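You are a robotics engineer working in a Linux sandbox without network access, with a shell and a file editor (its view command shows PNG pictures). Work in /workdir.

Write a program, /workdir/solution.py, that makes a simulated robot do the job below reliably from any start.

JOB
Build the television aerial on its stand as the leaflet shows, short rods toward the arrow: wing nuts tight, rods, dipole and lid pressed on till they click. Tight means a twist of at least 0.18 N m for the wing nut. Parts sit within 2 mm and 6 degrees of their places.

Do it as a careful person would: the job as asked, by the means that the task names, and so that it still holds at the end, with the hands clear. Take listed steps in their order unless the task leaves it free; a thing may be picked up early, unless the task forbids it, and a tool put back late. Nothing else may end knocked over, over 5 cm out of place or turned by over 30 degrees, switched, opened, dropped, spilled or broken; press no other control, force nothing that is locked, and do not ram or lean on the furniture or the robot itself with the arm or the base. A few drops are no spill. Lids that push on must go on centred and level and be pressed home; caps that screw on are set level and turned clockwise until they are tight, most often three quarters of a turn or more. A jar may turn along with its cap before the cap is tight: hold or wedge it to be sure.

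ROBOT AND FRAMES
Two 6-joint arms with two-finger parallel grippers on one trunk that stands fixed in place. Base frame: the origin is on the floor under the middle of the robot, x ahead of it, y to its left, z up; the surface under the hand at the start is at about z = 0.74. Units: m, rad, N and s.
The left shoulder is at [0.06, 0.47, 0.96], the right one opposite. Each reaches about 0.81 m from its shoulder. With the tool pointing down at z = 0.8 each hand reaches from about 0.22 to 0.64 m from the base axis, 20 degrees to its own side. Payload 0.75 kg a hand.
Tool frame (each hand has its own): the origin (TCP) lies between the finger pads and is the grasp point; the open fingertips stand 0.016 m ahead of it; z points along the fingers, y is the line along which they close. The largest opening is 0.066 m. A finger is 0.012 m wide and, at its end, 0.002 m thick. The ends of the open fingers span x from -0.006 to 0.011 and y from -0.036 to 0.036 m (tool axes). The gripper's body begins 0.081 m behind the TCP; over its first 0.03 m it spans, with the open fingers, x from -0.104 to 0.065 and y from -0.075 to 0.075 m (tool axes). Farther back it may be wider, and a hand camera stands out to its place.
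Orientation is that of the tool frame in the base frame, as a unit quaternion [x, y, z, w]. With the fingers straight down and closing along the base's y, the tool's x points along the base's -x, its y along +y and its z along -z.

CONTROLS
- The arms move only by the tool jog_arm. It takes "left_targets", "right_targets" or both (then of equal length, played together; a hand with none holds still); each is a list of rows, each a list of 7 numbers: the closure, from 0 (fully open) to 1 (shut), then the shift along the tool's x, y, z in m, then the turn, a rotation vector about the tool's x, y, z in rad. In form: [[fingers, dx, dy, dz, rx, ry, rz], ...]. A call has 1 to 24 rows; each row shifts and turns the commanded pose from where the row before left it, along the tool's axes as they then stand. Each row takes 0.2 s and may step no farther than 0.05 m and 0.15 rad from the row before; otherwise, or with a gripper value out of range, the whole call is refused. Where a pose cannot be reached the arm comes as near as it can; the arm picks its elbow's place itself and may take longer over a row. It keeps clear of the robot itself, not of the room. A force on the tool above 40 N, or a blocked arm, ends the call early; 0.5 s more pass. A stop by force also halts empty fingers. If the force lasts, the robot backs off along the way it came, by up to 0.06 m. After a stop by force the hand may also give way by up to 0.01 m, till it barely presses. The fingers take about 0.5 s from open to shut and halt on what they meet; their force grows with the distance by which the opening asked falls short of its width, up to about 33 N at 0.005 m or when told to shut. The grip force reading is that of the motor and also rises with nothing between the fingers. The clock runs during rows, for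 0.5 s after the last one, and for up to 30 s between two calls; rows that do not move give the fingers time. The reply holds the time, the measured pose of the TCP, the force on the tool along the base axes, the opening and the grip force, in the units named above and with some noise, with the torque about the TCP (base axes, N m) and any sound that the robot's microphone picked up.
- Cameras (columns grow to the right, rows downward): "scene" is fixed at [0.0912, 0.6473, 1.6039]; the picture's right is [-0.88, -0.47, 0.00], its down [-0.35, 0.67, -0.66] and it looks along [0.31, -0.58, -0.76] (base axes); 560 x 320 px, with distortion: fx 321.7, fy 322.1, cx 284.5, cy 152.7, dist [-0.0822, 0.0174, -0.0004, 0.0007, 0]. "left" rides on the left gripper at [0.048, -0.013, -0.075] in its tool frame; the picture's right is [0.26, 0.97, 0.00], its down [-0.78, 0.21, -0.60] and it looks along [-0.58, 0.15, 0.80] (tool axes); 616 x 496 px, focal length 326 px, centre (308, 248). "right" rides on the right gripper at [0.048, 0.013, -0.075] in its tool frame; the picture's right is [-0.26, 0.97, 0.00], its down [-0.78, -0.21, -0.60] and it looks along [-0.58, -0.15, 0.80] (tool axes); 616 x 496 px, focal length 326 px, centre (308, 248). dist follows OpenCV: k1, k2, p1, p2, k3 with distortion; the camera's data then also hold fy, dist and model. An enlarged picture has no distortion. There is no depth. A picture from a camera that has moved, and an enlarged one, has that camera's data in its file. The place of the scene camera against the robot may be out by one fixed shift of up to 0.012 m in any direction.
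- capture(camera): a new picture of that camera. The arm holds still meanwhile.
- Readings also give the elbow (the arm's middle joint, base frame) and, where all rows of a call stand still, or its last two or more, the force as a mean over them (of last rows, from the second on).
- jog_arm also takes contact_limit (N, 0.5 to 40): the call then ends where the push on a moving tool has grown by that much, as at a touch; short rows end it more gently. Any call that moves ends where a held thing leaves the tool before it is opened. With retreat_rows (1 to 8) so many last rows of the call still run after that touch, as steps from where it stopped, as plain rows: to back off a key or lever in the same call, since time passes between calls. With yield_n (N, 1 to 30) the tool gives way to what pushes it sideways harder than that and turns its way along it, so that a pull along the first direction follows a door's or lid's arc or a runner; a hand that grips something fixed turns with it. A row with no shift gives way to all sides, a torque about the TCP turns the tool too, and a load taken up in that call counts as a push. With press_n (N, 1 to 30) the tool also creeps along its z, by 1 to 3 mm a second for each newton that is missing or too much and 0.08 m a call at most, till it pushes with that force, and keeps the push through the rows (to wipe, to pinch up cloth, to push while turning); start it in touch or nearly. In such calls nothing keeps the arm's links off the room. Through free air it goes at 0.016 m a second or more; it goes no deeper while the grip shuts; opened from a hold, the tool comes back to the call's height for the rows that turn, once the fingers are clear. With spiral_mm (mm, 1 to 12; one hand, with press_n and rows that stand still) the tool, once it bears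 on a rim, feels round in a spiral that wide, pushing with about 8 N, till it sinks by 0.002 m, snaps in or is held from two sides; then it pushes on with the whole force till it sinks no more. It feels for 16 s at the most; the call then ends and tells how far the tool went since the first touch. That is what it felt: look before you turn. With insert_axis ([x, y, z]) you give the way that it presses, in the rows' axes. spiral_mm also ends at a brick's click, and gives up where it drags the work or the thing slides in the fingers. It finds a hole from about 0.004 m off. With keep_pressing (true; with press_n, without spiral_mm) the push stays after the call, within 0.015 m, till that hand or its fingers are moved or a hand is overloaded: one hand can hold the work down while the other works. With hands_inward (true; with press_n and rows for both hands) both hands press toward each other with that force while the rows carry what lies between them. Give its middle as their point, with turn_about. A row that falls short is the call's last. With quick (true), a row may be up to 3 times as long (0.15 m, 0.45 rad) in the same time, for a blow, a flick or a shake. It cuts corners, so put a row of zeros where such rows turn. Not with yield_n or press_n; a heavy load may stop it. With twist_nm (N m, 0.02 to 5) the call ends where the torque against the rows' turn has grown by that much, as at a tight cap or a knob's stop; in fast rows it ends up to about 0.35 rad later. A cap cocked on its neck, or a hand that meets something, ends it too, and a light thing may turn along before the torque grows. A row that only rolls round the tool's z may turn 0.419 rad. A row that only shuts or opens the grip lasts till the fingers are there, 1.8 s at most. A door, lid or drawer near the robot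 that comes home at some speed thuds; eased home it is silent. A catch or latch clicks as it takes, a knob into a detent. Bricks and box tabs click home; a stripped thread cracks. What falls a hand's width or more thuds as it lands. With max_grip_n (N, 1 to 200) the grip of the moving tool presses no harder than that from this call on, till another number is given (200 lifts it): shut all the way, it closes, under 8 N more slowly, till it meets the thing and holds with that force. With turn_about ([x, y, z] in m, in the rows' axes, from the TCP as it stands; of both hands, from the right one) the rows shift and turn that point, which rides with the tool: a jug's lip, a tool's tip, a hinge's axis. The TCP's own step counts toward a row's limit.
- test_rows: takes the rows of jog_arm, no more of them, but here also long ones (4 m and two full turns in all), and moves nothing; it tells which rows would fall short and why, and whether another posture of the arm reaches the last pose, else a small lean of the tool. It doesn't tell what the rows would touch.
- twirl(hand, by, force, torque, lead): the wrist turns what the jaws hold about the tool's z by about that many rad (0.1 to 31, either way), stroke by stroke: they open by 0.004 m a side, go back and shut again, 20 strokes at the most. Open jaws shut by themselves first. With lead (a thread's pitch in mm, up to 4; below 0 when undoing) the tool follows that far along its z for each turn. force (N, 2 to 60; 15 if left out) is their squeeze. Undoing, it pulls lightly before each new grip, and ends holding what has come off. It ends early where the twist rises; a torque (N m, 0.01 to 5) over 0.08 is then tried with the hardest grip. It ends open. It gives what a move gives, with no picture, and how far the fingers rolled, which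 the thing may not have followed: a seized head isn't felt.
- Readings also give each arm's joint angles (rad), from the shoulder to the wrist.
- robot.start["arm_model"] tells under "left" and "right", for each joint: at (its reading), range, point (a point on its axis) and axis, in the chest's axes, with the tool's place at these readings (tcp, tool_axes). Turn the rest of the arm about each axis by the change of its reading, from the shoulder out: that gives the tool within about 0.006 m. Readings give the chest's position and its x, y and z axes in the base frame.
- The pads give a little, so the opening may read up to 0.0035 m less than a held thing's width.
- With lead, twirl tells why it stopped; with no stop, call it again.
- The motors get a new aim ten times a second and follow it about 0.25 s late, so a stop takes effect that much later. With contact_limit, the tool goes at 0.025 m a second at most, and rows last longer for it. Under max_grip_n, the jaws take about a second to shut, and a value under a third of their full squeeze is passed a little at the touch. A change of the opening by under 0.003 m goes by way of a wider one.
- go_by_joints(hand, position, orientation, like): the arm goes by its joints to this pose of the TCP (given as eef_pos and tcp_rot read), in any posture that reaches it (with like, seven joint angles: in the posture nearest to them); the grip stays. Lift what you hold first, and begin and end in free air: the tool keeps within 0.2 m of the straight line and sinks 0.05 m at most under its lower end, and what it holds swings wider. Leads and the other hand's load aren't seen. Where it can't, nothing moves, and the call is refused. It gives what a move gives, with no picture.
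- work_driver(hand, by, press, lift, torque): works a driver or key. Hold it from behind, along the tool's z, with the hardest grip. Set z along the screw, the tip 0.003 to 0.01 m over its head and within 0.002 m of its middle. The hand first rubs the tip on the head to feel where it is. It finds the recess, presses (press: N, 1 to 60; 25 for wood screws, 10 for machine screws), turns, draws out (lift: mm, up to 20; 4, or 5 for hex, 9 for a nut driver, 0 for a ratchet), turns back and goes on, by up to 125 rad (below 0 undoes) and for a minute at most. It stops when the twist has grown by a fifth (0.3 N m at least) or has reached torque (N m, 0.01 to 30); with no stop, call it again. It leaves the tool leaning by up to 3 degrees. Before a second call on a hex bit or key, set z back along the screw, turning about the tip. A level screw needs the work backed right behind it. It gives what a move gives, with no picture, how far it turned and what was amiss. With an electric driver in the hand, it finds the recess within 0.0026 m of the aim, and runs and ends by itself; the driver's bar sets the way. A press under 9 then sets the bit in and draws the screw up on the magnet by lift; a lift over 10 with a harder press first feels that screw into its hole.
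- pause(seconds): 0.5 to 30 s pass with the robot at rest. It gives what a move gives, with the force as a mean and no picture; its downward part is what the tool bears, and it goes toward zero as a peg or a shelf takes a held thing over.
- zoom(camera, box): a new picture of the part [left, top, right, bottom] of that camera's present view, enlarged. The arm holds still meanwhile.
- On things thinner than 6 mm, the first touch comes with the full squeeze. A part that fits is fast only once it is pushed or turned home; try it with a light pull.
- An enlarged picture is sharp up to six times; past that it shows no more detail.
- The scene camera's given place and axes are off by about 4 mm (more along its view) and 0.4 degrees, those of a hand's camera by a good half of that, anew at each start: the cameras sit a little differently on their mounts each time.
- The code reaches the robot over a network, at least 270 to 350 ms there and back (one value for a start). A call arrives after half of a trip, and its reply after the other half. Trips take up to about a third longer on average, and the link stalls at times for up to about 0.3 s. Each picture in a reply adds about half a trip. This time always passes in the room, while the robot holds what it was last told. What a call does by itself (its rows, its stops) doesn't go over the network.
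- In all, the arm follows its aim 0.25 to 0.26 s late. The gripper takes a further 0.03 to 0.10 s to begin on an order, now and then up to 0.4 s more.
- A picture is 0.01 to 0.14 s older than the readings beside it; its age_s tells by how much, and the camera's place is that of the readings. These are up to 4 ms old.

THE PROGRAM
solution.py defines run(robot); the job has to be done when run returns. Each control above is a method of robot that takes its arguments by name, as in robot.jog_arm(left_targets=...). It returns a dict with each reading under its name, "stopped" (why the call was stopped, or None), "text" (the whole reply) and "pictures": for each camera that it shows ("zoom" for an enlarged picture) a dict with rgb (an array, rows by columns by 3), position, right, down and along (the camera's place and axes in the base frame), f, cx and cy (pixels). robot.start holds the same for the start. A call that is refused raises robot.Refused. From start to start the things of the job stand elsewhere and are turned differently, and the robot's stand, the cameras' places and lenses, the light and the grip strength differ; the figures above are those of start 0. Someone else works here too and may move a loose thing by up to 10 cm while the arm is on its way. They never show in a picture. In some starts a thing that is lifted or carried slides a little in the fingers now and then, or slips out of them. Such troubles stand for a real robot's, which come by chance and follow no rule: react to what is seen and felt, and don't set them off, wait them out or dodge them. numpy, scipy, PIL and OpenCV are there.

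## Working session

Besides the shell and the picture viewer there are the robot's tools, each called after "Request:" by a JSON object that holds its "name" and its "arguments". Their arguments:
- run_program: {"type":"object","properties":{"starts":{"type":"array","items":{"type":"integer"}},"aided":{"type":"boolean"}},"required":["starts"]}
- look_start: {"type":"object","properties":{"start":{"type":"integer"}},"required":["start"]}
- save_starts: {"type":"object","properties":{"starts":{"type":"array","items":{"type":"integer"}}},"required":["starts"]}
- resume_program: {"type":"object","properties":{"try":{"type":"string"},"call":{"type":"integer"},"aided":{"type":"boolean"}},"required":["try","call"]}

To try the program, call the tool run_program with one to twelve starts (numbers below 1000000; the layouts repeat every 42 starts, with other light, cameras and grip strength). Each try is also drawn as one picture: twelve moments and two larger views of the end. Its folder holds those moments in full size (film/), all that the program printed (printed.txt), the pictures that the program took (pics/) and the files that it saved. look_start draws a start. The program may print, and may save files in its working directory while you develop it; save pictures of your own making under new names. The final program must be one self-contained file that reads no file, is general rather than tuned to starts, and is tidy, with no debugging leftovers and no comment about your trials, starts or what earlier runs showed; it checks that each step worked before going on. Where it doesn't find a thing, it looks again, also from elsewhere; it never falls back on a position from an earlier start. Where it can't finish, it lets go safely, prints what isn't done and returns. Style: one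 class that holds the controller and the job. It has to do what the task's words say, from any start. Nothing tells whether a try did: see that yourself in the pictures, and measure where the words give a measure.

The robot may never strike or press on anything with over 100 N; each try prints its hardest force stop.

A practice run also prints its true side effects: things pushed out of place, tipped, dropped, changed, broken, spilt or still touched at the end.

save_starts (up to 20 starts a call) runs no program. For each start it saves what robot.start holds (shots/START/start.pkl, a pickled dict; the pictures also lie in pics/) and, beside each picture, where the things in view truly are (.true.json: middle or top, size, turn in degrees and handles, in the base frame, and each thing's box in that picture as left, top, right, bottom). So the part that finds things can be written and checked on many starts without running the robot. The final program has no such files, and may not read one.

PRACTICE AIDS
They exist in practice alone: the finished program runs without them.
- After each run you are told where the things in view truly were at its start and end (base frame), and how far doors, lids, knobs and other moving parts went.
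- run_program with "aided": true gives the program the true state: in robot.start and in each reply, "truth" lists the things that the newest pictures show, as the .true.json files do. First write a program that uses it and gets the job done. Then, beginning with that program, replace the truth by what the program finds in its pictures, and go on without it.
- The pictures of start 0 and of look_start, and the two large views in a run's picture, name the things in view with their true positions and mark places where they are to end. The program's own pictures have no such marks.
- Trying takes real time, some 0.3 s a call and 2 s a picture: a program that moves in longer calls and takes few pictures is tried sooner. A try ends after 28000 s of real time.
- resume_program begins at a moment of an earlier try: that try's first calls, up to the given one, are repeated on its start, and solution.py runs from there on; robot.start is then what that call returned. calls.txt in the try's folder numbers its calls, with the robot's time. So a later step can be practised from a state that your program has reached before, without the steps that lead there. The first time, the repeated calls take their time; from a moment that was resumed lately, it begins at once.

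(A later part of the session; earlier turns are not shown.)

```bash
cd /workdir; cat src/d_vision.py src/e_spot.py
```

```text
# ---------------------------------------------------------------- pictures (poses are in the camera's frame)
def make_view(picture):
    return Rec(rgb=picture['rgb'], f=picture['f'], c=np.array([picture['cx'], picture['cy']]) - 0.5,
               size=np.array(picture['rgb'].shape[1::-1]))


def project(view, p):
    return view.c + view.f * p[..., :2] / np.maximum(p[..., 2:], 1e-3)


def cached(count):
    """Keeps that many of the latest results of a function of a view and one more argument."""
    def decorate(function):
        results = {}

        def lookup(view, argument):
            key = id(view.rgb), argument
            results[key] = results.pop(key, None) or (view.rgb, function(view, argument))
            if len(results) > count:
                del results[next(iter(results))]
            return results[key][1]
        return lookup
    return decorate


@cached(14)
def slopes(view, blur):
    image = cv2.GaussianBlur((view.rgb.astype(np.float32) / 255) ** 0.7 * 255, (0, 0), blur)
    return [cv2.Sobel(image, cv2.CV_32F, *d, scale=(blur + 0.5) / 8) for d in ((1, 0), (0, 1))]


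def hidden(eye, points, shape):
    """Which points the shape hides from the eye, all in the shape's frame."""
    n, d = shape.planes[..., :3], shape.planes[..., 3]
    room = (d - n @ eye)[..., None].astype(np.float32)
    rate = n.astype(np.float32) @ (points - eye).T.astype(np.float32)
    t = room / np.where(np.abs(rate) < 1e-9, 1e-9, rate)
    enter = np.where(rate < -1e-9, t, 0).max(1)
    leave = np.where(rate >= -1e-9, t, 1).min(1)
    return (enter < np.minimum(leave, 1)).any(0)


def edge_points(E, part, eye):
    """Points at the given parts of the edges E: place, direction, whether it faces the eye, whether it is on the outline."""
    t = E[:, 3:6] - E[:, :3]
    p = E[:, :3] + part[:, None] * t
    t /= np.linalg.norm(t, axis=1)[:, None]
    v = eye - p
    v /= np.linalg.norm(v, axis=1)[:, None]
    f1, f2, mid = (E[:, 6:9] * v).sum(1), (E[:, 9:12] * v).sum(1), E[:, 6:9] + E[:, 9:12]
    smooth = ~E[:, 6:9].any(1)
    rim = smooth | (f1 * f2 < 0)
    side = np.cross(t, v)
    side *= np.where((side * mid).sum(1) < 0, -1, 1)[:, None]
    out = np.where(rim[:, None], side, mid)
    out /= np.linalg.norm(out, axis=1)[:, None] + 1e-12
    return p + E[:, 12:13] * out, t, smooth | (np.maximum(f1, f2) > 0.06), rim


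def samples(view, shape, C, blockers=(), count=300):
    """About count points on those edges of a shape that the view can show."""
    eye, E = inv(C)[:3, 3], shape.edges
    a, b = move(C, E[:, :3]), move(C, E[:, 3:6])
    along = a + np.linspace(0, 1, 25)[:, None, None] * (b - a)
    uv = project(view, along)
    inside = (along[..., 2] > 0.02) & (np.abs(uv - view.size / 2) < view.size / 2 + 20).all(2)
    seen = (np.linalg.norm(np.diff(uv, axis=0), axis=2).clip(0, 200) * (inside[1:] | inside[:-1])).T
    run = np.cumsum((seen * np.maximum(E[:, 13:14], 1)).ravel())
    marks = np.arange(0.5, run[-1], max(run[-1] / (2.2 * count), 1.5))
    k = np.searchsorted(run, marks)
    before = np.r_[0, run][k]
    index, part = k // 24, (k % 24 + (marks - before) / (run[k] - before)) / 24
    p, t, keep, rim = edge_points(E[index], part, eye)
    q = move(C, p)
    keep &= (q[:, 2] > 0.02) & (np.abs(project(view, q) - view.size / 2) < view.size / 2 - 3).all(1)
    keep[keep] = ~hidden(eye, p[keep], shape)
    free = keep.sum()
    for other, U in blockers:
        D = inv(U) @ C
        keep[keep] = ~hidden(move(D, eye), move(D, p[keep]), other)
    sharp = rim | (E[index, 6:9] == E[index, 9:12]).all(1)
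    weight = np.minimum(E[index, 13], 1) * np.where(sharp, 1.0, np.where(E[index, 12] > 0, 0.25, 0.6))
    return Rec(p=p[keep], t=t[keep], w=weight[keep], vague=E[index[keep], 14], share=keep.sum() / max(free, 1))


def overlapping(view, shape, C, bodies, margin=30):
    """Those of the bodies that lie within some pixels of a shape in the picture."""
    own = project(view, move(C, shape.corners))
    low, high = np.maximum(own.min(0) - margin, 0), np.minimum(own.max(0) + margin, view.size)
    spans = [project(view, move(U, other.corners)) for other, U in bodies]
    return [body for body, uv in zip(bodies, spans) if (uv.max(0) > low).all() and (uv.min(0) < high).all()]


def image_edges(view, C, s):
    """Pixel places and normals of sampled edges, and how a nudge of the shape moves them along the normals."""
    q, t = move(C, s.p), s.t @ C[:3, :3].T
    d = t[:, :2] - q[:, :2] * (t[:, 2:] / q[:, 2:])
    n = np.c_[-d[:, 1], d[:, 0]] / (np.linalg.norm(d, axis=1)[:, None] + 1e-12)
    g = (np.c_[n, -(n * q[:, :2]).sum(1) / q[:, 2]] * (view.f / q[:, 2:])) @ C[:3, :3]
    return project(view, q), n, np.c_[g, np.cross(s.p, g)]


def crossings(view, uv, n, reach, blur):
    """The strongest picture edges across each point: distance along the normal, and strength from 0 to 1."""
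    step = max(0.7 * blur, 0.6)
    k = np.arange(-np.ceil(reach / step) - 1, np.ceil(reach / step) + 2) * step
    x, y = [(uv[:, i:i + 1] + n[:, i:i + 1] * k).astype(np.float32) for i in (0, 1)]
    gx, gy = [cv2.remap(g, x, y, cv2.INTER_LINEAR, borderValue=0) for g in slopes(view, blur)]
    nx, ny = n[:, 0, None, None], n[:, 1, None, None]
    across, along = np.linalg.norm(gx * nx + gy * ny, axis=2), np.linalg.norm(gy * nx - gx * ny, axis=2)
    left, mid, right = across[:, :-2], across[:, 1:-1], across[:, 2:]
    clean = np.maximum(mid - 1.5 * along[:, 1:-1] - 1.5, 0) * ((mid >= left) & (mid > right))
    place = k[1:-1] + step * 0.5 * (left - right) / np.minimum(left - 2 * mid + right, -1e-6)
    top = np.argsort(-clean, axis=1)[:, :4]
    clean = np.take_along_axis(clean, top, 1)
    return np.take_along_axis(place, top, 1).clip(-2 * reach, 2 * reach), clean / (clean + 7.0)


def fit(view, shape, C, prior, cover, reach, blockers=()):
    """Refines the pose C on the picture's edges, given a prior pose and its covariance."""
    info = np.linalg.inv(cover)
    for width in [w for w in (reach, reach / 2) if w > 3.5] + [3.0]:
        s = samples(view, shape, C, blockers)
        if len(s.p) < 12:
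            return None
        uv, n, J = image_edges(view, C, s)
        D, strength = crossings(view, uv, n, width + 1, 0.8 if width < 6 else 1.5 if width < 16 else 3.0)
        W = s.w * min(1.0, 60 / s.w.sum())
        floor = np.hypot(0.5, s.vague * np.linalg.norm(J[:, :3], axis=1))
        x, away = np.zeros(6), offset(prior, C)
        for sigma in np.geomspace(width / 2, width / 5, 7):
            sigma = np.maximum(sigma, floor)
            like = strength * np.exp(-0.5 * ((D - (J @ x)[:, None]) / sigma[:, None]) ** 2)
            share = like / (like.sum(1, keepdims=True) + 0.15) * (W / sigma ** 2)[:, None]
            H = J.T @ (share.sum(1)[:, None] * J)
            x = np.linalg.solve(H + info, J.T @ (share * D).sum(1) - info @ away)
        C = nudge(C, x)
    away = offset(prior, C)
    return Rec(C=C, H=H, away=away, score=float(like.max(1) @ W / W.sum()), odd=float(away @ info @ away), middle=s.p.mean(0), share=s.share)


@cached(16)
def direction_maps(view, shrink):
    """Edge strength in eight directions on a coarser grid."""
    gx, gy = slopes(view, 0.8 if shrink < 3 else 1.5)
    xx, xy, yy = (gx * gx).sum(2), (gx * gy).sum(2), (gy * gy).sum(2)
    size = np.maximum(np.sqrt(np.hypot(xx - yy, 2 * xy)) - 2.0, 0)
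    size /= size + 8.0
    angle, maps = 0.5 * np.arctan2(2 * xy, xx - yy), []
    for k in range(8):
        m = np.maximum(np.cos(2 * (angle - np.float32(k * np.pi / 8))), 0)
        m = cv2.dilate(size * m * m * m, np.ones((shrink, shrink), np.uint8))
        m = cv2.resize(m, None, fx=1 / shrink, fy=1 / shrink, interpolation=cv2.INTER_AREA)
        maps.append(m - 0.6 * cv2.blur(m, (9, 9)))
    return np.array(maps)


def slide(view, shape, C, cells, shrink, blockers=()):
    """How well the shape's edges match at each shift in the picture, on a grid of shrink pixels."""
    s = samples(view, shape, C, blockers, 110)
    total = np.zeros((2 * cells + 1,) * 2, np.float32)
    if len(s.p) < 6:
        return total
    maps = direction_maps(view, shrink)
    uv, n, _ = image_edges(view, C, s)
    places = np.rint((uv + 0.5) / shrink - 0.5).astype(int)
    turns = np.rint(np.arctan2(n[:, 1], n[:, 0]) * 8 / np.pi).astype(int) % 8
    for (x, y), k, w in zip(places.tolist(), turns.tolist(), s.w.tolist()):
        patch = maps[k, max(y - cells, 0):y + cells + 1, max(x - cells, 0):x + cells + 1]
        top, left = max(cells - y, 0), max(cells - x, 0)
        total[top:top + patch.shape[0], left:left + patch.shape[1]] += w * patch
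    return total / s.w.sum()


def peaks(score, count):
    y, x = np.nonzero((score >= cv2.dilate(score, np.ones((3, 3), np.uint8))) & (score > 0))
    return [(float(score[y[i], x[i]]), np.array([x[i], y[i]])) for i in np.argsort(-score[y, x])[:count]]


def search(view, shape, prior, cover, blockers=(), tries=4):
    """The best fit of a shape anywhere within the covariance of its prior pose, or None."""
    blockers = overlapping(view, shape, prior, blockers)
    s = samples(view, shape, prior, blockers, 110)
    if len(s.p) < 10:
        return None
    J = image_edges(view, prior, s)[2]
    doubt = np.sqrt(np.percentile(((J @ cover) * J).sum(1), 90))
    starts = [prior]
    if doubt > 2.5 and tries:
        middle = s.p.mean(0)
        x, y, z = move(prior, middle)
        G = view.f / z * np.array([[1, 0, -x / z], [0, 1, -y / z]]) @ prior[:3, :3] @ adjoint(shift(*middle))[:3]
        shifts = G @ cover @ G.T + np.eye(2)
        gain = cover @ G.T @ np.linalg.inv(shifts)
        root = np.linalg.cholesky(cover - gain @ G @ cover + 1e-14 * np.eye(6))
        _, sizes, ways = np.linalg.svd(J @ root / np.sqrt(len(J)), full_matrices=False)
        shrink = 2 if doubt < 6 and sizes[1] < 1.5 else 3 if sizes[1] < 2.5 else 5
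        cells = int(np.clip(3.2 * np.sqrt(np.linalg.eigvalsh(shifts)[1]) / shrink, 2, 50))
        grid = np.stack(np.meshgrid(*[np.arange(-cells, cells + 1.0) * shrink] * 2), -1)
        likely = np.exp(-0.02 * ((grid @ np.linalg.inv(shifts)) * grid).sum(2))
        steps, found = min(int(3.5 * sizes[0] / shrink), 9), []
        for amount in np.linspace(-2.5, 2.5, 2 * steps + 1) if steps else [0.0]:
            bend = amount * root @ ways[0]
            score = slide(view, shape, nudge(prior, bend), cells, shrink, blockers) * likely * np.exp(-0.02 * amount ** 2)
            found += [(value, bend + gain @ grid[v, u]) for value, (u, v) in peaks(score.astype(np.float32), 3)]
        starts += [nudge(prior, x) for _, x in sorted(found, key=lambda item: -item[0])[:tries]]
    fits = [fit(view, shape, C, prior, cover, float(np.clip(2.5 * doubt, 4, 9)), blockers) for C in starts]
    return max(filter(None, fits), key=lambda f: f.score - 0.003 * f.odd, default=None)




# ---------------------------------------------------------------- telling the parts in a picture
def rest_poses(kind):
    """The ways in which a part can lie on a level surface (z = 0), upright first."""
    poses = [grounded(kind, np.eye(3))]
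    for R in {'stand': (), 'boom': (), 'dipole': (ry(1.5), rx(3.1))}.get(kind, (rx(1.5), rx(-1.5), ry(1.5), ry(-1.5), ry(0.8), ry(-0.8), rx(3.1))):
        T = resting(kind, R)
        twins = [T[2, :3]] + [T[2, :3] * [-1, -1, 1]] * (kind != 'bracket')
        if T[2] @ np.append(np.array(MIDDLES[kind]) * MM, 1) < 0.03 and all(U[2, :3] @ up < 0.98 for U in poses for up in twins):
            poses.append(T)
    return poses


def mark(colour, size, count=1, point=None):
    """How a part catches the eye: by a patch of that colour and size (mm), at its middle or at a point."""
    return Rec(colour=colour, size=size * MM, count=count, point=point)


MARKS = {'stand': mark('white', 30, point=(122, 0, 8.5)), 'dipole': mark('white', 45), 'lid': mark('orange', 45), 'clamp': mark('brass', 30),
         'boom': mark('long', 15), 'balun': mark('green', 30), **{colour: mark(colour, 17, 2) for colour in ('red', 'yellow', 'green')},
         'bracket': mark('black', 35), 'reflector': mark('black', 17, 3), 'nut': mark('busy', 18, 3)}
FAMILIES = [('lid',), ('dipole', 'stand'), ('red',), ('yellow', 'clamp'), ('green', 'balun'), ('reflector', 'bracket'), ('boom',), ('nut',)]
SURVEY = ((0.4, 0.05), (0.57, 0.1), (0.38, 0.28), (0.58, 0.32), (0.4, 0.52), (0.6, 0.52))
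TELLING = {**SHAPES, 'boom': assemble(boom_shape(0.05))}
BOOM_TWINS = [(0, 0), (55, 0), (-55, 0), (0, np.pi), (26, np.pi), (55, np.pi), (-55, np.pi)]
RESTS = {kind: rest_poses(kind) for kind in MARKS}
HUES = {'red': (-20, 11), 'orange': (11, 33), 'yellow': (31, 68), 'green': (80, 165), 'blue': (192, 232)}


@cached(32)
def colour_map(view, colour):
    """From 0 to 1, how far each pixel is of a colour, or busy with corners."""
    hue, saturation, value = cv2.split(cv2.cvtColor(view.rgb.astype(np.float32) / 255, cv2.COLOR_RGB2HSV))
    if colour == 'busy':
        level = np.sqrt(np.maximum(cv2.cornerMinEigenVal(cv2.GaussianBlur(value, (0, 0), 0.7), 7), 0)) / 0.05
    elif colour == 'silver':
        level = cv2.dilate(np.minimum((value - 0.35) / 0.15, (0.4 - saturation) / 0.1), np.ones((3, 3), np.uint8))
    elif colour == 'brass':
        level = np.maximum(colour_map(view, 'yellow'), (view.rgb[..., 0] - 175.0) / 30)
    elif colour == 'white':
        level = np.minimum((value - 0.45) / 0.35, (0.4 - saturation) / 0.15)
    elif colour == 'black':
        level = np.minimum((0.66 - value) / 0.18, np.where(np.abs(hue - 212) < 25, (0.3 - saturation) / 0.1, (0.16 - saturation * value) / 0.06))
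    else:
        low, high = HUES[colour]
        level = np.minimum((saturation - 0.2) / 0.15, (value - 0.1) / 0.1) * ((hue - low) % 360 < high - low)
    return level.clip(0, 1).astype(np.float32)


def silhouette(view, bodies, grow=2):
    """Which pixels some shapes cover."""
    mask = np.zeros(view.rgb.shape[:2], np.uint8)
    for shape, C in bodies:
        for solid in shape.solids:
            corners = move(C, solid.corners)
            if corners[:, 2].max() > 0.01:
                corners[:, 2] = np.maximum(corners[:, 2], 0.01)
                cv2.fillConvexPoly(mask, cv2.convexHull(np.rint(project(view, corners)).astype(np.int32)), 1)
    return cv2.dilate(mask, np.ones((2 * grow + 1,) * 2, np.uint8)) > 0


def on_plane(view, camera, uv, height):
    """Where the rays through pixels meet a level plane."""
    rays = np.c_[(np.reshape(uv, (-1, 2)) - view.c) / view.f, np.ones(np.size(uv) // 2)] @ camera[:3, :3].T
    return camera[:3, 3] + rays * (height - camera[2, 3]) / np.minimum(rays[:, 2:], -0.05)


def mat_view(view, C):
    """A view that shows only the mat, which lies about at C, in white; or None."""
    blue = (colour_map(view, 'blue') > 0.5) & ~silhouette(view, view.fingers)
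    rows, columns = np.nonzero(cv2.morphologyEx(blue.astype(np.uint8), cv2.MORPH_OPEN, np.ones((3, 3), np.uint8)))
    uv = np.c_[columns, rows]
    uv = uv[(np.abs(on_plane(view, inv(C), uv, 0)[:, :2]) < MAT_SIZE / 2 + 0.05).all(1)]
    if len(uv) < 3000:
        return None
    image = cv2.fillConvexPoly(np.zeros(view.rgb.shape, np.uint8), cv2.convexHull(uv.astype(np.int32)), (255, 255, 255))
    return Rec(**{**vars(view), 'rgb': image})


def within_reach(points):
    return (points[:, 0] > 0.2) & (np.min([np.linalg.norm(points[:, :2] - SHOULDER[hand][:2], axis=1) for hand in HANDS], 0) < 0.8)


def patches(view, camera, kind, free):
    """The clearest patches like a part's mark in the free area of a picture: strength, place in the picture and on the table."""
    mark = MARKS[kind]
    if mark.colour == 'long':
        lines = cv2.createLineSegmentDetector().detect(cv2.cvtColor(view.rgb, cv2.COLOR_RGB2GRAY))[0]
        lines = np.zeros((0, 2, 2)) if lines is None else lines.reshape(-1, 2, 2).clip(0, view.size - 1)
        found = [(norm(b - a) / 300, (a + b) / 2) for a, b in lines if free[tuple(((a + b) / 2).astype(int)[::-1])]]
    else:
        sigma, level = 0.3 * mark.size * view.f / (camera[2, 3] - MAT), colour_map(view, mark.colour)
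        around = cv2.blur(level * np.maximum(free, np.float32(0.3)), (int(8 * sigma) | 1,) * 2)
        found = peaks(cv2.GaussianBlur(level * free, (0, 0), sigma) - around, 60)
    spots = [Rec(value=value, view=view, uv=uv, place=on_plane(view, camera, uv, MAT + 0.015)[0]) for value, uv in found if value > 0.15]
    return [spot for k, spot in enumerate(spots)
            if within_reach(spot.place[None])[0] and all(norm(spot.place - other.place) > 0.015 for other in spots[:k])]


def bearings(view, camera, uv, radius, free):
    """The three directions on the table in which most edges run around a pixel."""
    (x0, y0), (x1, y1) = np.maximum(uv - radius, 0).astype(int), (uv + radius + 1).astype(int)
    gx, gy = [g[y0:y1, x0:x1].sum(2) * free[y0:y1, x0:x1] for g in slopes(view, 1.5)]
    sizes = np.hypot(gx, gy)
    votes = np.bincount((np.arctan2(gx, -gy) / DEG % 180).astype(int).ravel() % 180, (sizes / (sizes + 30)).ravel() ** 2, 180)
    votes = np.convolve(np.tile(votes, 3), [1, 2, 3, 4, 3, 2, 1], 'same')[170:370].astype(np.float32)
    angles = [(k - 9.5) * DEG for _, (k, _) in peaks(cv2.dilate(votes[None], np.ones((1, 1))), 12) if 10 <= k < 190][:3]
    ways = [np.diff(on_plane(view, camera, [uv, uv + [np.cos(a), np.sin(a)]], MAT), axis=0)[0] for a in angles]
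    return [math.atan2(y, x) for x, y, _ in ways]


def guesses(spot, camera, kind, free):
    """The poses worth trying for a part at a spot."""
    mark, view = MARKS[kind], spot.view
    yaws = bearings(view, camera, spot.uv, (0.012 if kind == 'boom' else 0.055) * view.f / (camera[2, 3] - MAT), free)
    yaws = np.arange(6) * np.pi / 12 if kind == 'nut' else yaws[:1 if kind == 'boom' else 3]
    poses = []
    for rest in RESTS[kind]:
        point = move(rest, np.array(mark.point or MIDDLES[kind]) * MM)
        place = on_plane(view, camera, spot.uv, MAT + point[2])[0]
        quarters = (0, 2) if kind == 'boom' else (0, 1) if tilt(rest) < 0.1 and kind not in ('stand', 'bracket') else range(4)
        poses += [frame(rz(yaw + k * np.pi / 2), place) @ shift(x) @ shift(*-point) @ rest
                  for yaw in yaws for k in quarters for x in (np.arange(-0.28, 0.29, 0.025) if kind == 'boom' else (0,))]
    return poses


def likeness(view, kind, C):
    """From 0 to 1, how well the colours of a picture agree with a part at C."""
    colour, solids = MARKS[kind].colour, SHAPES[kind].solids
    area = lambda chosen, grow=0: silhouette(view, [(Rec(solids=chosen), C)], grow) & view.free
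    body, tubes = (solids[:3], solids[3:]) if kind in ROD_LENGTHS else (solids, [])
    inside, around = area(body), area(body, 8) & ~area(body, 3)
    if inside.sum() < 10 or around.sum() < 10:
        return 0.5
    if colour in ('white', 'long', 'busy'):
        agreement = [2 - 2.2 * sum(colour_map(view, hue)[inside].mean() for hue in HUES)]
    else:
        contrast = colour_map(view, colour)[inside].mean() - colour_map(view, 'yellow' if colour == 'brass' else colour)[around].mean()
        agreement = [(3 if kind == 'balun' else 2.2) * contrast]
    agreement += [2.5 * colour_map(view, 'silver')[mask].mean() - 0.3 for mask in (area([tube]) for tube in tubes) if mask.sum() > 30]
    return float(np.clip(min(agreement), 0, 1))


def lying_doubt(kind, T, sideways):
    """The covariance of a part that lies about at T, give or take some mm sideways. A small foot may lean on the mat's edge."""
    A, leaning = adjoint(frame(T[:3, :3])), 9 if kind in SMALL or kind in ROD_LENGTHS else 3
    return A @ np.diag(spread(sideways, sideways, 5, leaning, leaning, 5) ** 2) @ A.T


def matches(view, camera, kind, poses, blockers):
    """The poses (base frame) of the best upright and the best other fit of a part near any of the given ones;
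    for the boom, also those in which its row of holes looks alike."""
    eye, shape, ranked = inv(camera), TELLING[kind], []
    point, shrink = np.array(MARKS[kind].point or MIDDLES[kind]) * MM, 2 if kind in ('nut', 'boom') else 3
    cells = int(np.ceil((0.008 + 0.35 * MARKS[kind].size) * view.f / (camera[2, 3] - MAT) / shrink))
    for T in poses:
        for value, cell in peaks(slide(view, shape, eye @ T, cells, shrink), 1):
            middle = move(T, point)
            moved = on_plane(view, camera, project(view, move(eye, middle)) + (cell - cells) * shrink, middle[2])[0] - middle
            ranked.append((value, shift(*moved) @ T))
    ranked = [T for _, T in sorted(ranked, key=lambda item: -item[0])]
    best = []
    for starts in ([T for T in ranked if tilt(T) < 0.1], [T for T in ranked if tilt(T) >= 0.1]):
        fits = []
        for T in starts[:4]:
            found = fit(view, shape, eye @ T, eye @ T, lying_doubt(kind, T, 8), 7, overlapping(view, shape, eye @ T, blockers))
            if found and found.score > 0.2:
                fits.append((found.score * likeness(view, kind, found.C) - 0.004 * found.odd, camera @ found.C))
        best += sorted(fits, key=lambda item: -item[0])[:1]
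    poses = [T for value, T in best if value > max(0.18, 0.85 * best[0][0])]
    return [T @ frame(rz(a), (x * MM, 0, 0)) for T in poses for x, a in (BOOM_TWINS if kind == 'boom' else [(0, 0)])]
```

```bash
cd /workdir; grep -h "heard" runs/035_start*/log.txt runs/03[0-4]_start*/log.txt | sed -E "s/^\[[0-9]+\] +//" | grep -o "reply [a-z_]*\|'[^']*heard[^']*'" | paste - - | sort | uniq -c | sort -rn | head -20; cat dev/ed.py; sed -n 1,104p src/b_prim.py | grep -n "def joined" -A12; ls runs/035_start3/state | head -30; ls runs/035_start3/pics | head -5; ls runs/035_start3/pics | wc -l; du -sh runs; df -h /workdir | tail -1
```

```text
     49 reply jog_arm	'heard: snap'
     46 reply jog_arm	'heard: pop'
      1 reply jog_arm	'heard: thud'
def sub(path, a, b, n=1):
    path='/workdir/src/'+path if '/' not in path else path
    s=open(path).read(); assert s.count(a)==n, (path, a, s.count(a)); open(path,'w').write(s.replace(a,b))
def between(path, a, b, new):
    path='/workdir/src/'+path if '/' not in path else path
    s=open(path).read(); i=s.index(a); j=s.index(b,i) if b else len(s); open(path,'w').write(s[:i]+new+s[j:])
94:def joined(bodies):
95-    """One shape out of several, each at its pose."""
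96-    edges, planes, most = [], [], max(shape.planes.shape[1] for shape, _ in bodies)
97-    for shape, T in bodies:
98-        E, normals = shape.edges, shape.planes[..., :3] @ T[:3, :3].T
99-        edges.append(np.hstack([move(T, E[:, :3]), move(T, E[:, 3:6]), E[:, 6:9] @ T[:3, :3].T, E[:, 9:12] @ T[:3, :3].T, E[:, 12:]]))
100-        own = np.concatenate([normals, shape.planes[..., 3:] + normals @ T[:3, 3:]], 2)
101-        planes.append(np.pad(own, ((0, 0), (0, most - own.shape[1]), (0, 0)), 'edge'))
102-    return Rec(edges=np.vstack(edges), planes=np.vstack(planes), corners=np.vstack([move(T, shape.corners) for shape, T in bodies]))
103-
104-
0037_survey.pkl
0078_hover boom.pkl
0092_set boom.pkl
0095_done boom.pkl
0110_hover clamp.pkl
0177_set clamp.pkl
0180_done clamp.pkl
0195_hover nut 1.pkl
0220_set nut 1.pkl
0267_done nut 1.pkl
0303_hover nut 2.pkl
0320_set nut 2.pkl
0362_done nut 2.pkl
0378_hover bracket.pkl
0393_set bracket.pkl
0396_done bracket.pkl
0429_hover nut 3.pkl
0448_set nut 3.pkl
000_left.json
000_left.png
000_right.json
000_right.png
000_scene.json
420
3.0G	runs
/dev/vda        252G  4.6G   77G   6% /
```

```bash
cd /workdir; cat src/a_base.py | sed -n 1,216p | grep -n "^def \|^[A-Z_, ]* =\|^import\|^from" 
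```

```text
6:import itertools
7:import math
8:from types import SimpleNamespace as Rec
10:import cv2
11:import numpy as np
12:from scipy.spatial import cKDTree
13:from scipy.spatial.transform import Rotation
16:MM, DEG = 1e-3, np.pi / 180
17:UP = np.array([0.0, 0.0, 1.0])
18:DOWN = np.diag([-1.0, 1.0, -1.0])
21:def rx(a):
26:def ry(a):
31:def rz(a):
36:def turn(vector):
40:def rotvec(R):
48:def frame(R=None, p=(0, 0, 0)):
49:    T = np.eye(4)
56:def shift(x=0.0, y=0.0, z=0.0):
60:def inv(T):
64:def norm(v):
68:def unit(v):
72:def move(T, points):
76:def nudge(T, x):
81:def offset(T, U):
83:    D = inv(T) @ U
87:def adjoint(T):
90:    A = np.zeros((6, 6))
96:def spread(*values):
101:def heading(T):
105:def tilt(T):
109:def wrap(angle, period=2 * np.pi):
113:def tool_axes(yaw, pitch=0.0, roll=0.0):
118:def lifted(T, height):
122:def backed(T, distance):
126:def turned(T, vector, point):
128:    R = turn(vector)
133:HANDS = ('left', 'right')
134:OTHER = {'left': 'right', 'right': 'left'}
135:SIDE = {'left': 1.0, 'right': -1.0}
136:SHOULDER = {hand: np.array([0.06, 0.47 * side, 0.96]) for hand, side in SIDE.items()}
137:LOWEST = np.array([-3.0, -1.75, 0.40, -3.0, 0.25, -2.98])
138:HIGHEST = np.array([3.0, 1.22, 3.0, 3.0, 2.14, 2.98])
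139:LINKS = ((0, 0, 0), (0, 0, 0), (0.0595, 0, 0.3), (0, 0, 0.2), (0, 0, 0.1), (0, 0, 0.1998))
140:MASSES = (0.0, 0.8, 0.35, 0.4, 0.1, 0.6)
141:MASS_PLACES = np.array([(0, 0, 0), (0.02, 0, 0.2), (0, 0, 0.1), (0, 0, 0.05), (0, 0, 0.05), (0, 0, -0.075)])
142:OPENING = 0.066
143:PAD = np.array([3.5, 0, 12]) * MM
146:def links(hand, q):
151:        T = T @ frame(rz(-SIDE[hand] * q[i]) if rolls else ry(q[i]), link)
157:def forward(hand, q):
161:def jacobian(hand, q):
164:    R = frames[-1, :3, :3]
168:def gravity_load(hand, q):
175:def within_range(q, margin):
179:def inverse(hand, T, margin=0.0):
193:def read_pose(reply, hand):
197:def joints_at(hand, q, T):
204:def read_joints(reply, hand):
208:    J = jacobian(hand, q) * weight[:, None]
212:def camera_pose(picture):
```

```bash
cd /workdir; n=$(grep -n "hover reflector\|hover red" runs/035_start13/log.txt | head -1 | cut -d: -f1); sed -n "$n,+32p" runs/035_start13/log.txt | grep -v "fit \|TRUTH" | cut -c1-190; n=$(grep -n "hover dipole" runs/035_start2/log.txt | head -1 | cut -d: -f1); sed -n "$n,+22p" runs/035_start2/log.txt | grep -v "fit \|TRUTH" | cut -c1-190
```

```text
[453] CHECKPOINT hover reflector 1 t 1029.9 cpu 224 wall 02:06:05
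[453]    settle [ 1.3  0.1 -1.2] [-2.6 -1.4  1.1]
[454]    settle [ 0.7  0.4 -0.1] [-2.7 -1.2  0.3]
[455]    settle [-0.9  0.4  0.2] [-2.7 -0.8  0.2]
[456]    settle [ 0.5 -0.3  0.4] [-2.5 -1.1  0.2]
[458] lower [-0.2  0.1  9.6 -1.4 -2.5  0.2] F [-1.5, 0.9, 0.5] M [0.05, 0.15, -0.03] w 0.0084 32.7 lag [ -4. -11.   0.  -5.   5.  26.] tool [479.8 362.  890.4]
[459] lower [-0.   0.4  7.  -1.5 -2.5 -0. ] F [-1.9, 0.4, 1.8] M [0.06, 0.18, -0.04] w 0.0084 32.9 lag [ -4. -12.  -0.  -4.   4.  24.] tool [480.1 361.7 887.7]
[460] lower [ 0.2  0.3  3.9 -1.6 -2.5 -0.1] F [-1.0, 1.4, 2.0] M [0.01, 0.15, -0.03] w 0.0084 33.1 lag [ -3. -13.   2.  -2.  -0.  19.] tool [480.1 361.5 884.6]
[461] lower [ 0.3  0.4  1.7 -1.6 -2.3 -0.2] F [-1.1, 0.3, 3.5] M [0.02, 0.25, 0.0] w 0.0084 33.0 lag [ -2. -16.   3.  -2.  -2.  15.] tool [480.1 361.3 882.4]
[462]    reply jog_arm None ['heard: snap']
[462] lower [ 0.1  0.2  0.5 -1.8 -2.3 -0.1] F [-5.8, 1.8, 10.1] M [-0.1, -0.1, -0.06] w 0.0084 33.3 lag [ -2. -21.   4.   1.  -1.  12.] tool [480.  361.5 881.1]
[463] push F [-4.6, 0.7, 12.5] M [-0.09, 0.02, -0.04] w 0.0084 32.8 lag [ -3. -24.   0.   3.  -1.  12.] tool [480.1 361.6 881.2]
[464] push F [-4.7, 0.7, 12.9] M [-0.07, -0.12, -0.02] w 0.0084 33.0 lag [ -2. -27.  -4.   4.   0.  12.] tool [480.  361.6 881.2]
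[465] push F [0.0, 0.6, 16.0] M [-0.02, 0.21, -0.08] w 0.0084 33.2 lag [ -2. -30.  -8.   6.   0.  10.] tool [480.1 361.6 881.2]
[466] push F [-1.2, 0.3, 17.9] M [-0.08, 0.05, -0.07] w 0.0084 33.5 lag [ -2. -33. -10.   8.  -1.  10.] tool [480.1 361.6 881.2]
[467] push F [1.1, -0.4, 20.5] M [-0.14, 0.22, -0.07] w 0.0084 33.0 lag [ -2. -36. -14.  10.  -1.  10.] tool [480.1 361.7 881.1]
[468] push F [0.7, -0.4, 21.5] M [-0.1, 0.1, -0.06] w 0.0084 32.8 lag [ -1. -39. -17.  11.  -1.  10.] tool [480.1 361.7 881.1]
[469] push F [0.6, -0.7, 20.5] M [-0.17, -0.07, -0.05] w 0.0084 32.7 lag [ -1. -43. -20.  14.  -3.  10.] tool [480.1 361.7 880.8]
[470] push F [6.7, -2.3, 24.5] M [-0.09, 0.24, -0.06] w 0.0085 32.9 lag [ -1. -45. -22.  16.  -3.  10.] tool [479.9 361.6 880.4]
[470] PECK reflector 1 [0. 0.] [ 0.1  0.1 -0.2 -1.8 -2.4  0. ] False None
[474] CHECKPOINT set reflector 1 t 1055.0 cpu 224 wall 02:06:44
[476]   wide reflector 1 ok score 0.61 odd 1.5 share 1.00 away [ 1.6  0.3  0.7  0.2 -7.2  0.2]
[476] PLACED reflector 1 True [-0.3 -0.2  0.8 -0.9 -1.9 -0.1] False
[477] CHECKPOINT done reflector 1 t 1056.5 cpu 225 wall 02:06:52
[477] WAY reflector 3 left 2.0 direct (0, 0)
[477] travel left 14 spare 0 [10. 30.]
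[497] CHECKPOINT hover dipole t 1057.6 cpu 237 wall 02:07:10
[497]    settle [-1.   0.3 -2. ] [ 0.3  0.4 -0. ]
[498]    settle [ 1.3  1.1 -0.7] [-0.4  0.2  0.2]
[499]    settle [ 1.2 -0.2  0.1] [-0.4 -0.1 -0.3]
[500]    settle [-1.  -0.7  0.1] [ 0.  -0.2  0.2]
[502] lower [-0.1 -0.2 17.5  0.3  0.1 -0.3] F [0.3, 0.2, 1.4] M [0.13, 0.07, 0.02] w 0.053 32.9 lag [  2.  -6. -15.   2.  11.   8.] tool [458.  248.3 880.3]
[503] lower [ 0.9 -0.2 13.3  0.3 -0.2  0.3] F [0.3, -1.2, 2.3] M [0.07, 0.12, 0.03] w 0.053 32.7 lag [  1.  -8. -14.  -1.  11.  10.] tool [458.  249.1 876.2]
[504] lower [-0.  -0.1 10.2  0.5 -0.2 -0. ] F [0.5, -0.3, 5.8] M [0.14, 0.11, 0.07] w 0.053 32.8 lag [  2.  -8. -13.  -5.  10.  16.] tool [458.  248.3 873.1]
[505] lower [ 0.  -0.3 10.1  0.4 -0.1 -0.1] F [-4.3, 2.5, 8.8] M [-0.03, 0.01, 0.02] w 0.053 33.6 lag [  2. -15. -12.  -4.  12.   9.] tool [458.2 248.4 873. ]
[506] push F [-1.3, -0.2, 12.5] M [0.15, 0.25, 0.05] w 0.053 33.1 lag [  2. -17. -16.  -8.  13.  10.] tool [458.4 248.3 872.9]
[507] push F [-5.4, 2.1, 12.6] M [-0.05, -0.01, 0.01] w 0.053 32.3 lag [  2. -21. -18.  -9.  12.  10.] tool [458.4 248.3 872.8]
[508]    reply jog_arm None ['heard: snap']
[508] push F [2.2, -2.5, 6.2] M [0.03, 0.0, 0.05] w 0.053 33.7 lag [  4. -15. -22.  -4.   7.   9.] tool [457.5 246.2 868.2]
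[509] push F [1.4, -2.0, 9.1] M [-0.13, -0.09, 0.04] w 0.053 33.1 lag [  5. -16. -25.  -5.   4.  12.] tool [457.8 245.5 867.1]
[510] push F [4.8, -4.2, 14.9] M [0.09, 0.06, 0.14] w 0.053 33.2 lag [  5. -19. -28.  -8.   5.  12.] tool [457.9 245.7 867. ]
[511] push F [4.2, -4.4, 16.6] M [-0.04, 0.07, 0.14] w 0.053 32.7 lag [  6. -23. -31. -11.   6.  14.] tool [457.9 245.7 866.9]
[512] push F [6.9, -6.4, 21.7] M [0.2, 0.1, 0.16] w 0.053 32.3 lag [  6. -27. -33. -13.   5.  14.] tool [457.8 245.8 866.8]
[513] push F [1.8, -3.4, 17.4] M [-0.02, -0.32, -0.02] w 0.053 33.2 lag [  6. -32. -32. -15.   2.  14.] tool [457.7 245.9 866.7]
[513] PECK dipole [0. 0.] [-2.5  0.3  3.8  0.4  0.1 -0.1] False None
[515]    reply jog_arm None ['heard: pop']
[518]   wide dipole ok score 0.61 odd 0.0 share 0.76 away [-0.2 -0.1  0.4 -0.4  0.1  0.1]
```

```bash
cd /workdir; grep -h "travel" runs/035_start*/log.txt | awk '{print $6}' | sort -n | uniq -c | tr '\n' ';'; echo; grep -H "travel" runs/035_start*/log.txt | awk '$6<-3' | sed 's/runs.035_//; s/.log.txt//' | head -40
```

```text
      4 -21;      2 -13;      1 -12;      1 -9;      2 -7;      1 -6;      3 -5;      5 -4;      2 -3;      4 -2;      7 -1;      2 ;    890 0;      2 travel;
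start11:    self.travel(hand, q)
start13:[429] travel left 31 spare -21 [12.  9.]
start13:[429] travel left 31 spare -21 [12.  9.]
start13:[429] travel left 31 spare -21 [12.  9.]
start13:[429] travel left 31 spare -21 [12.  9.]
start16:[157] travel right 29 spare -7 [ 9. 17.]
start16:[789] travel left 79 spare -12 [ 8. 19.]
start16:    self.travel(hand, lookout.q, OPENING)
start3:[189] travel left 50 spare -4 [ 6. 18.]
start3:[272] travel left 39 spare -4 [14. 30.]
start3:[396] travel left 26 spare -6 [23. 19.]
start4:[424] travel left 26 spare -5 [23. 15.]
start4:[433] travel left 38 spare -4 [ 9. 22.]
start4:[534] travel left 61 spare -4 [10. 25.]
start4:[748] travel left 64 spare -9 [ 3. 22.]
start4:[979] travel left 51 spare -4 [17. 22.]
start6:[105] travel left 58 spare -5 [30. 15.]
start6:[115] travel left 61 spare -13 [-0. 22.]
start6:[370] travel left 24 spare -7 [21. -4.]
start6:[379] travel left 42 spare -13 [-18.  22.]
start8:[235] travel left 35 spare -5 [ 6. 17.]
```

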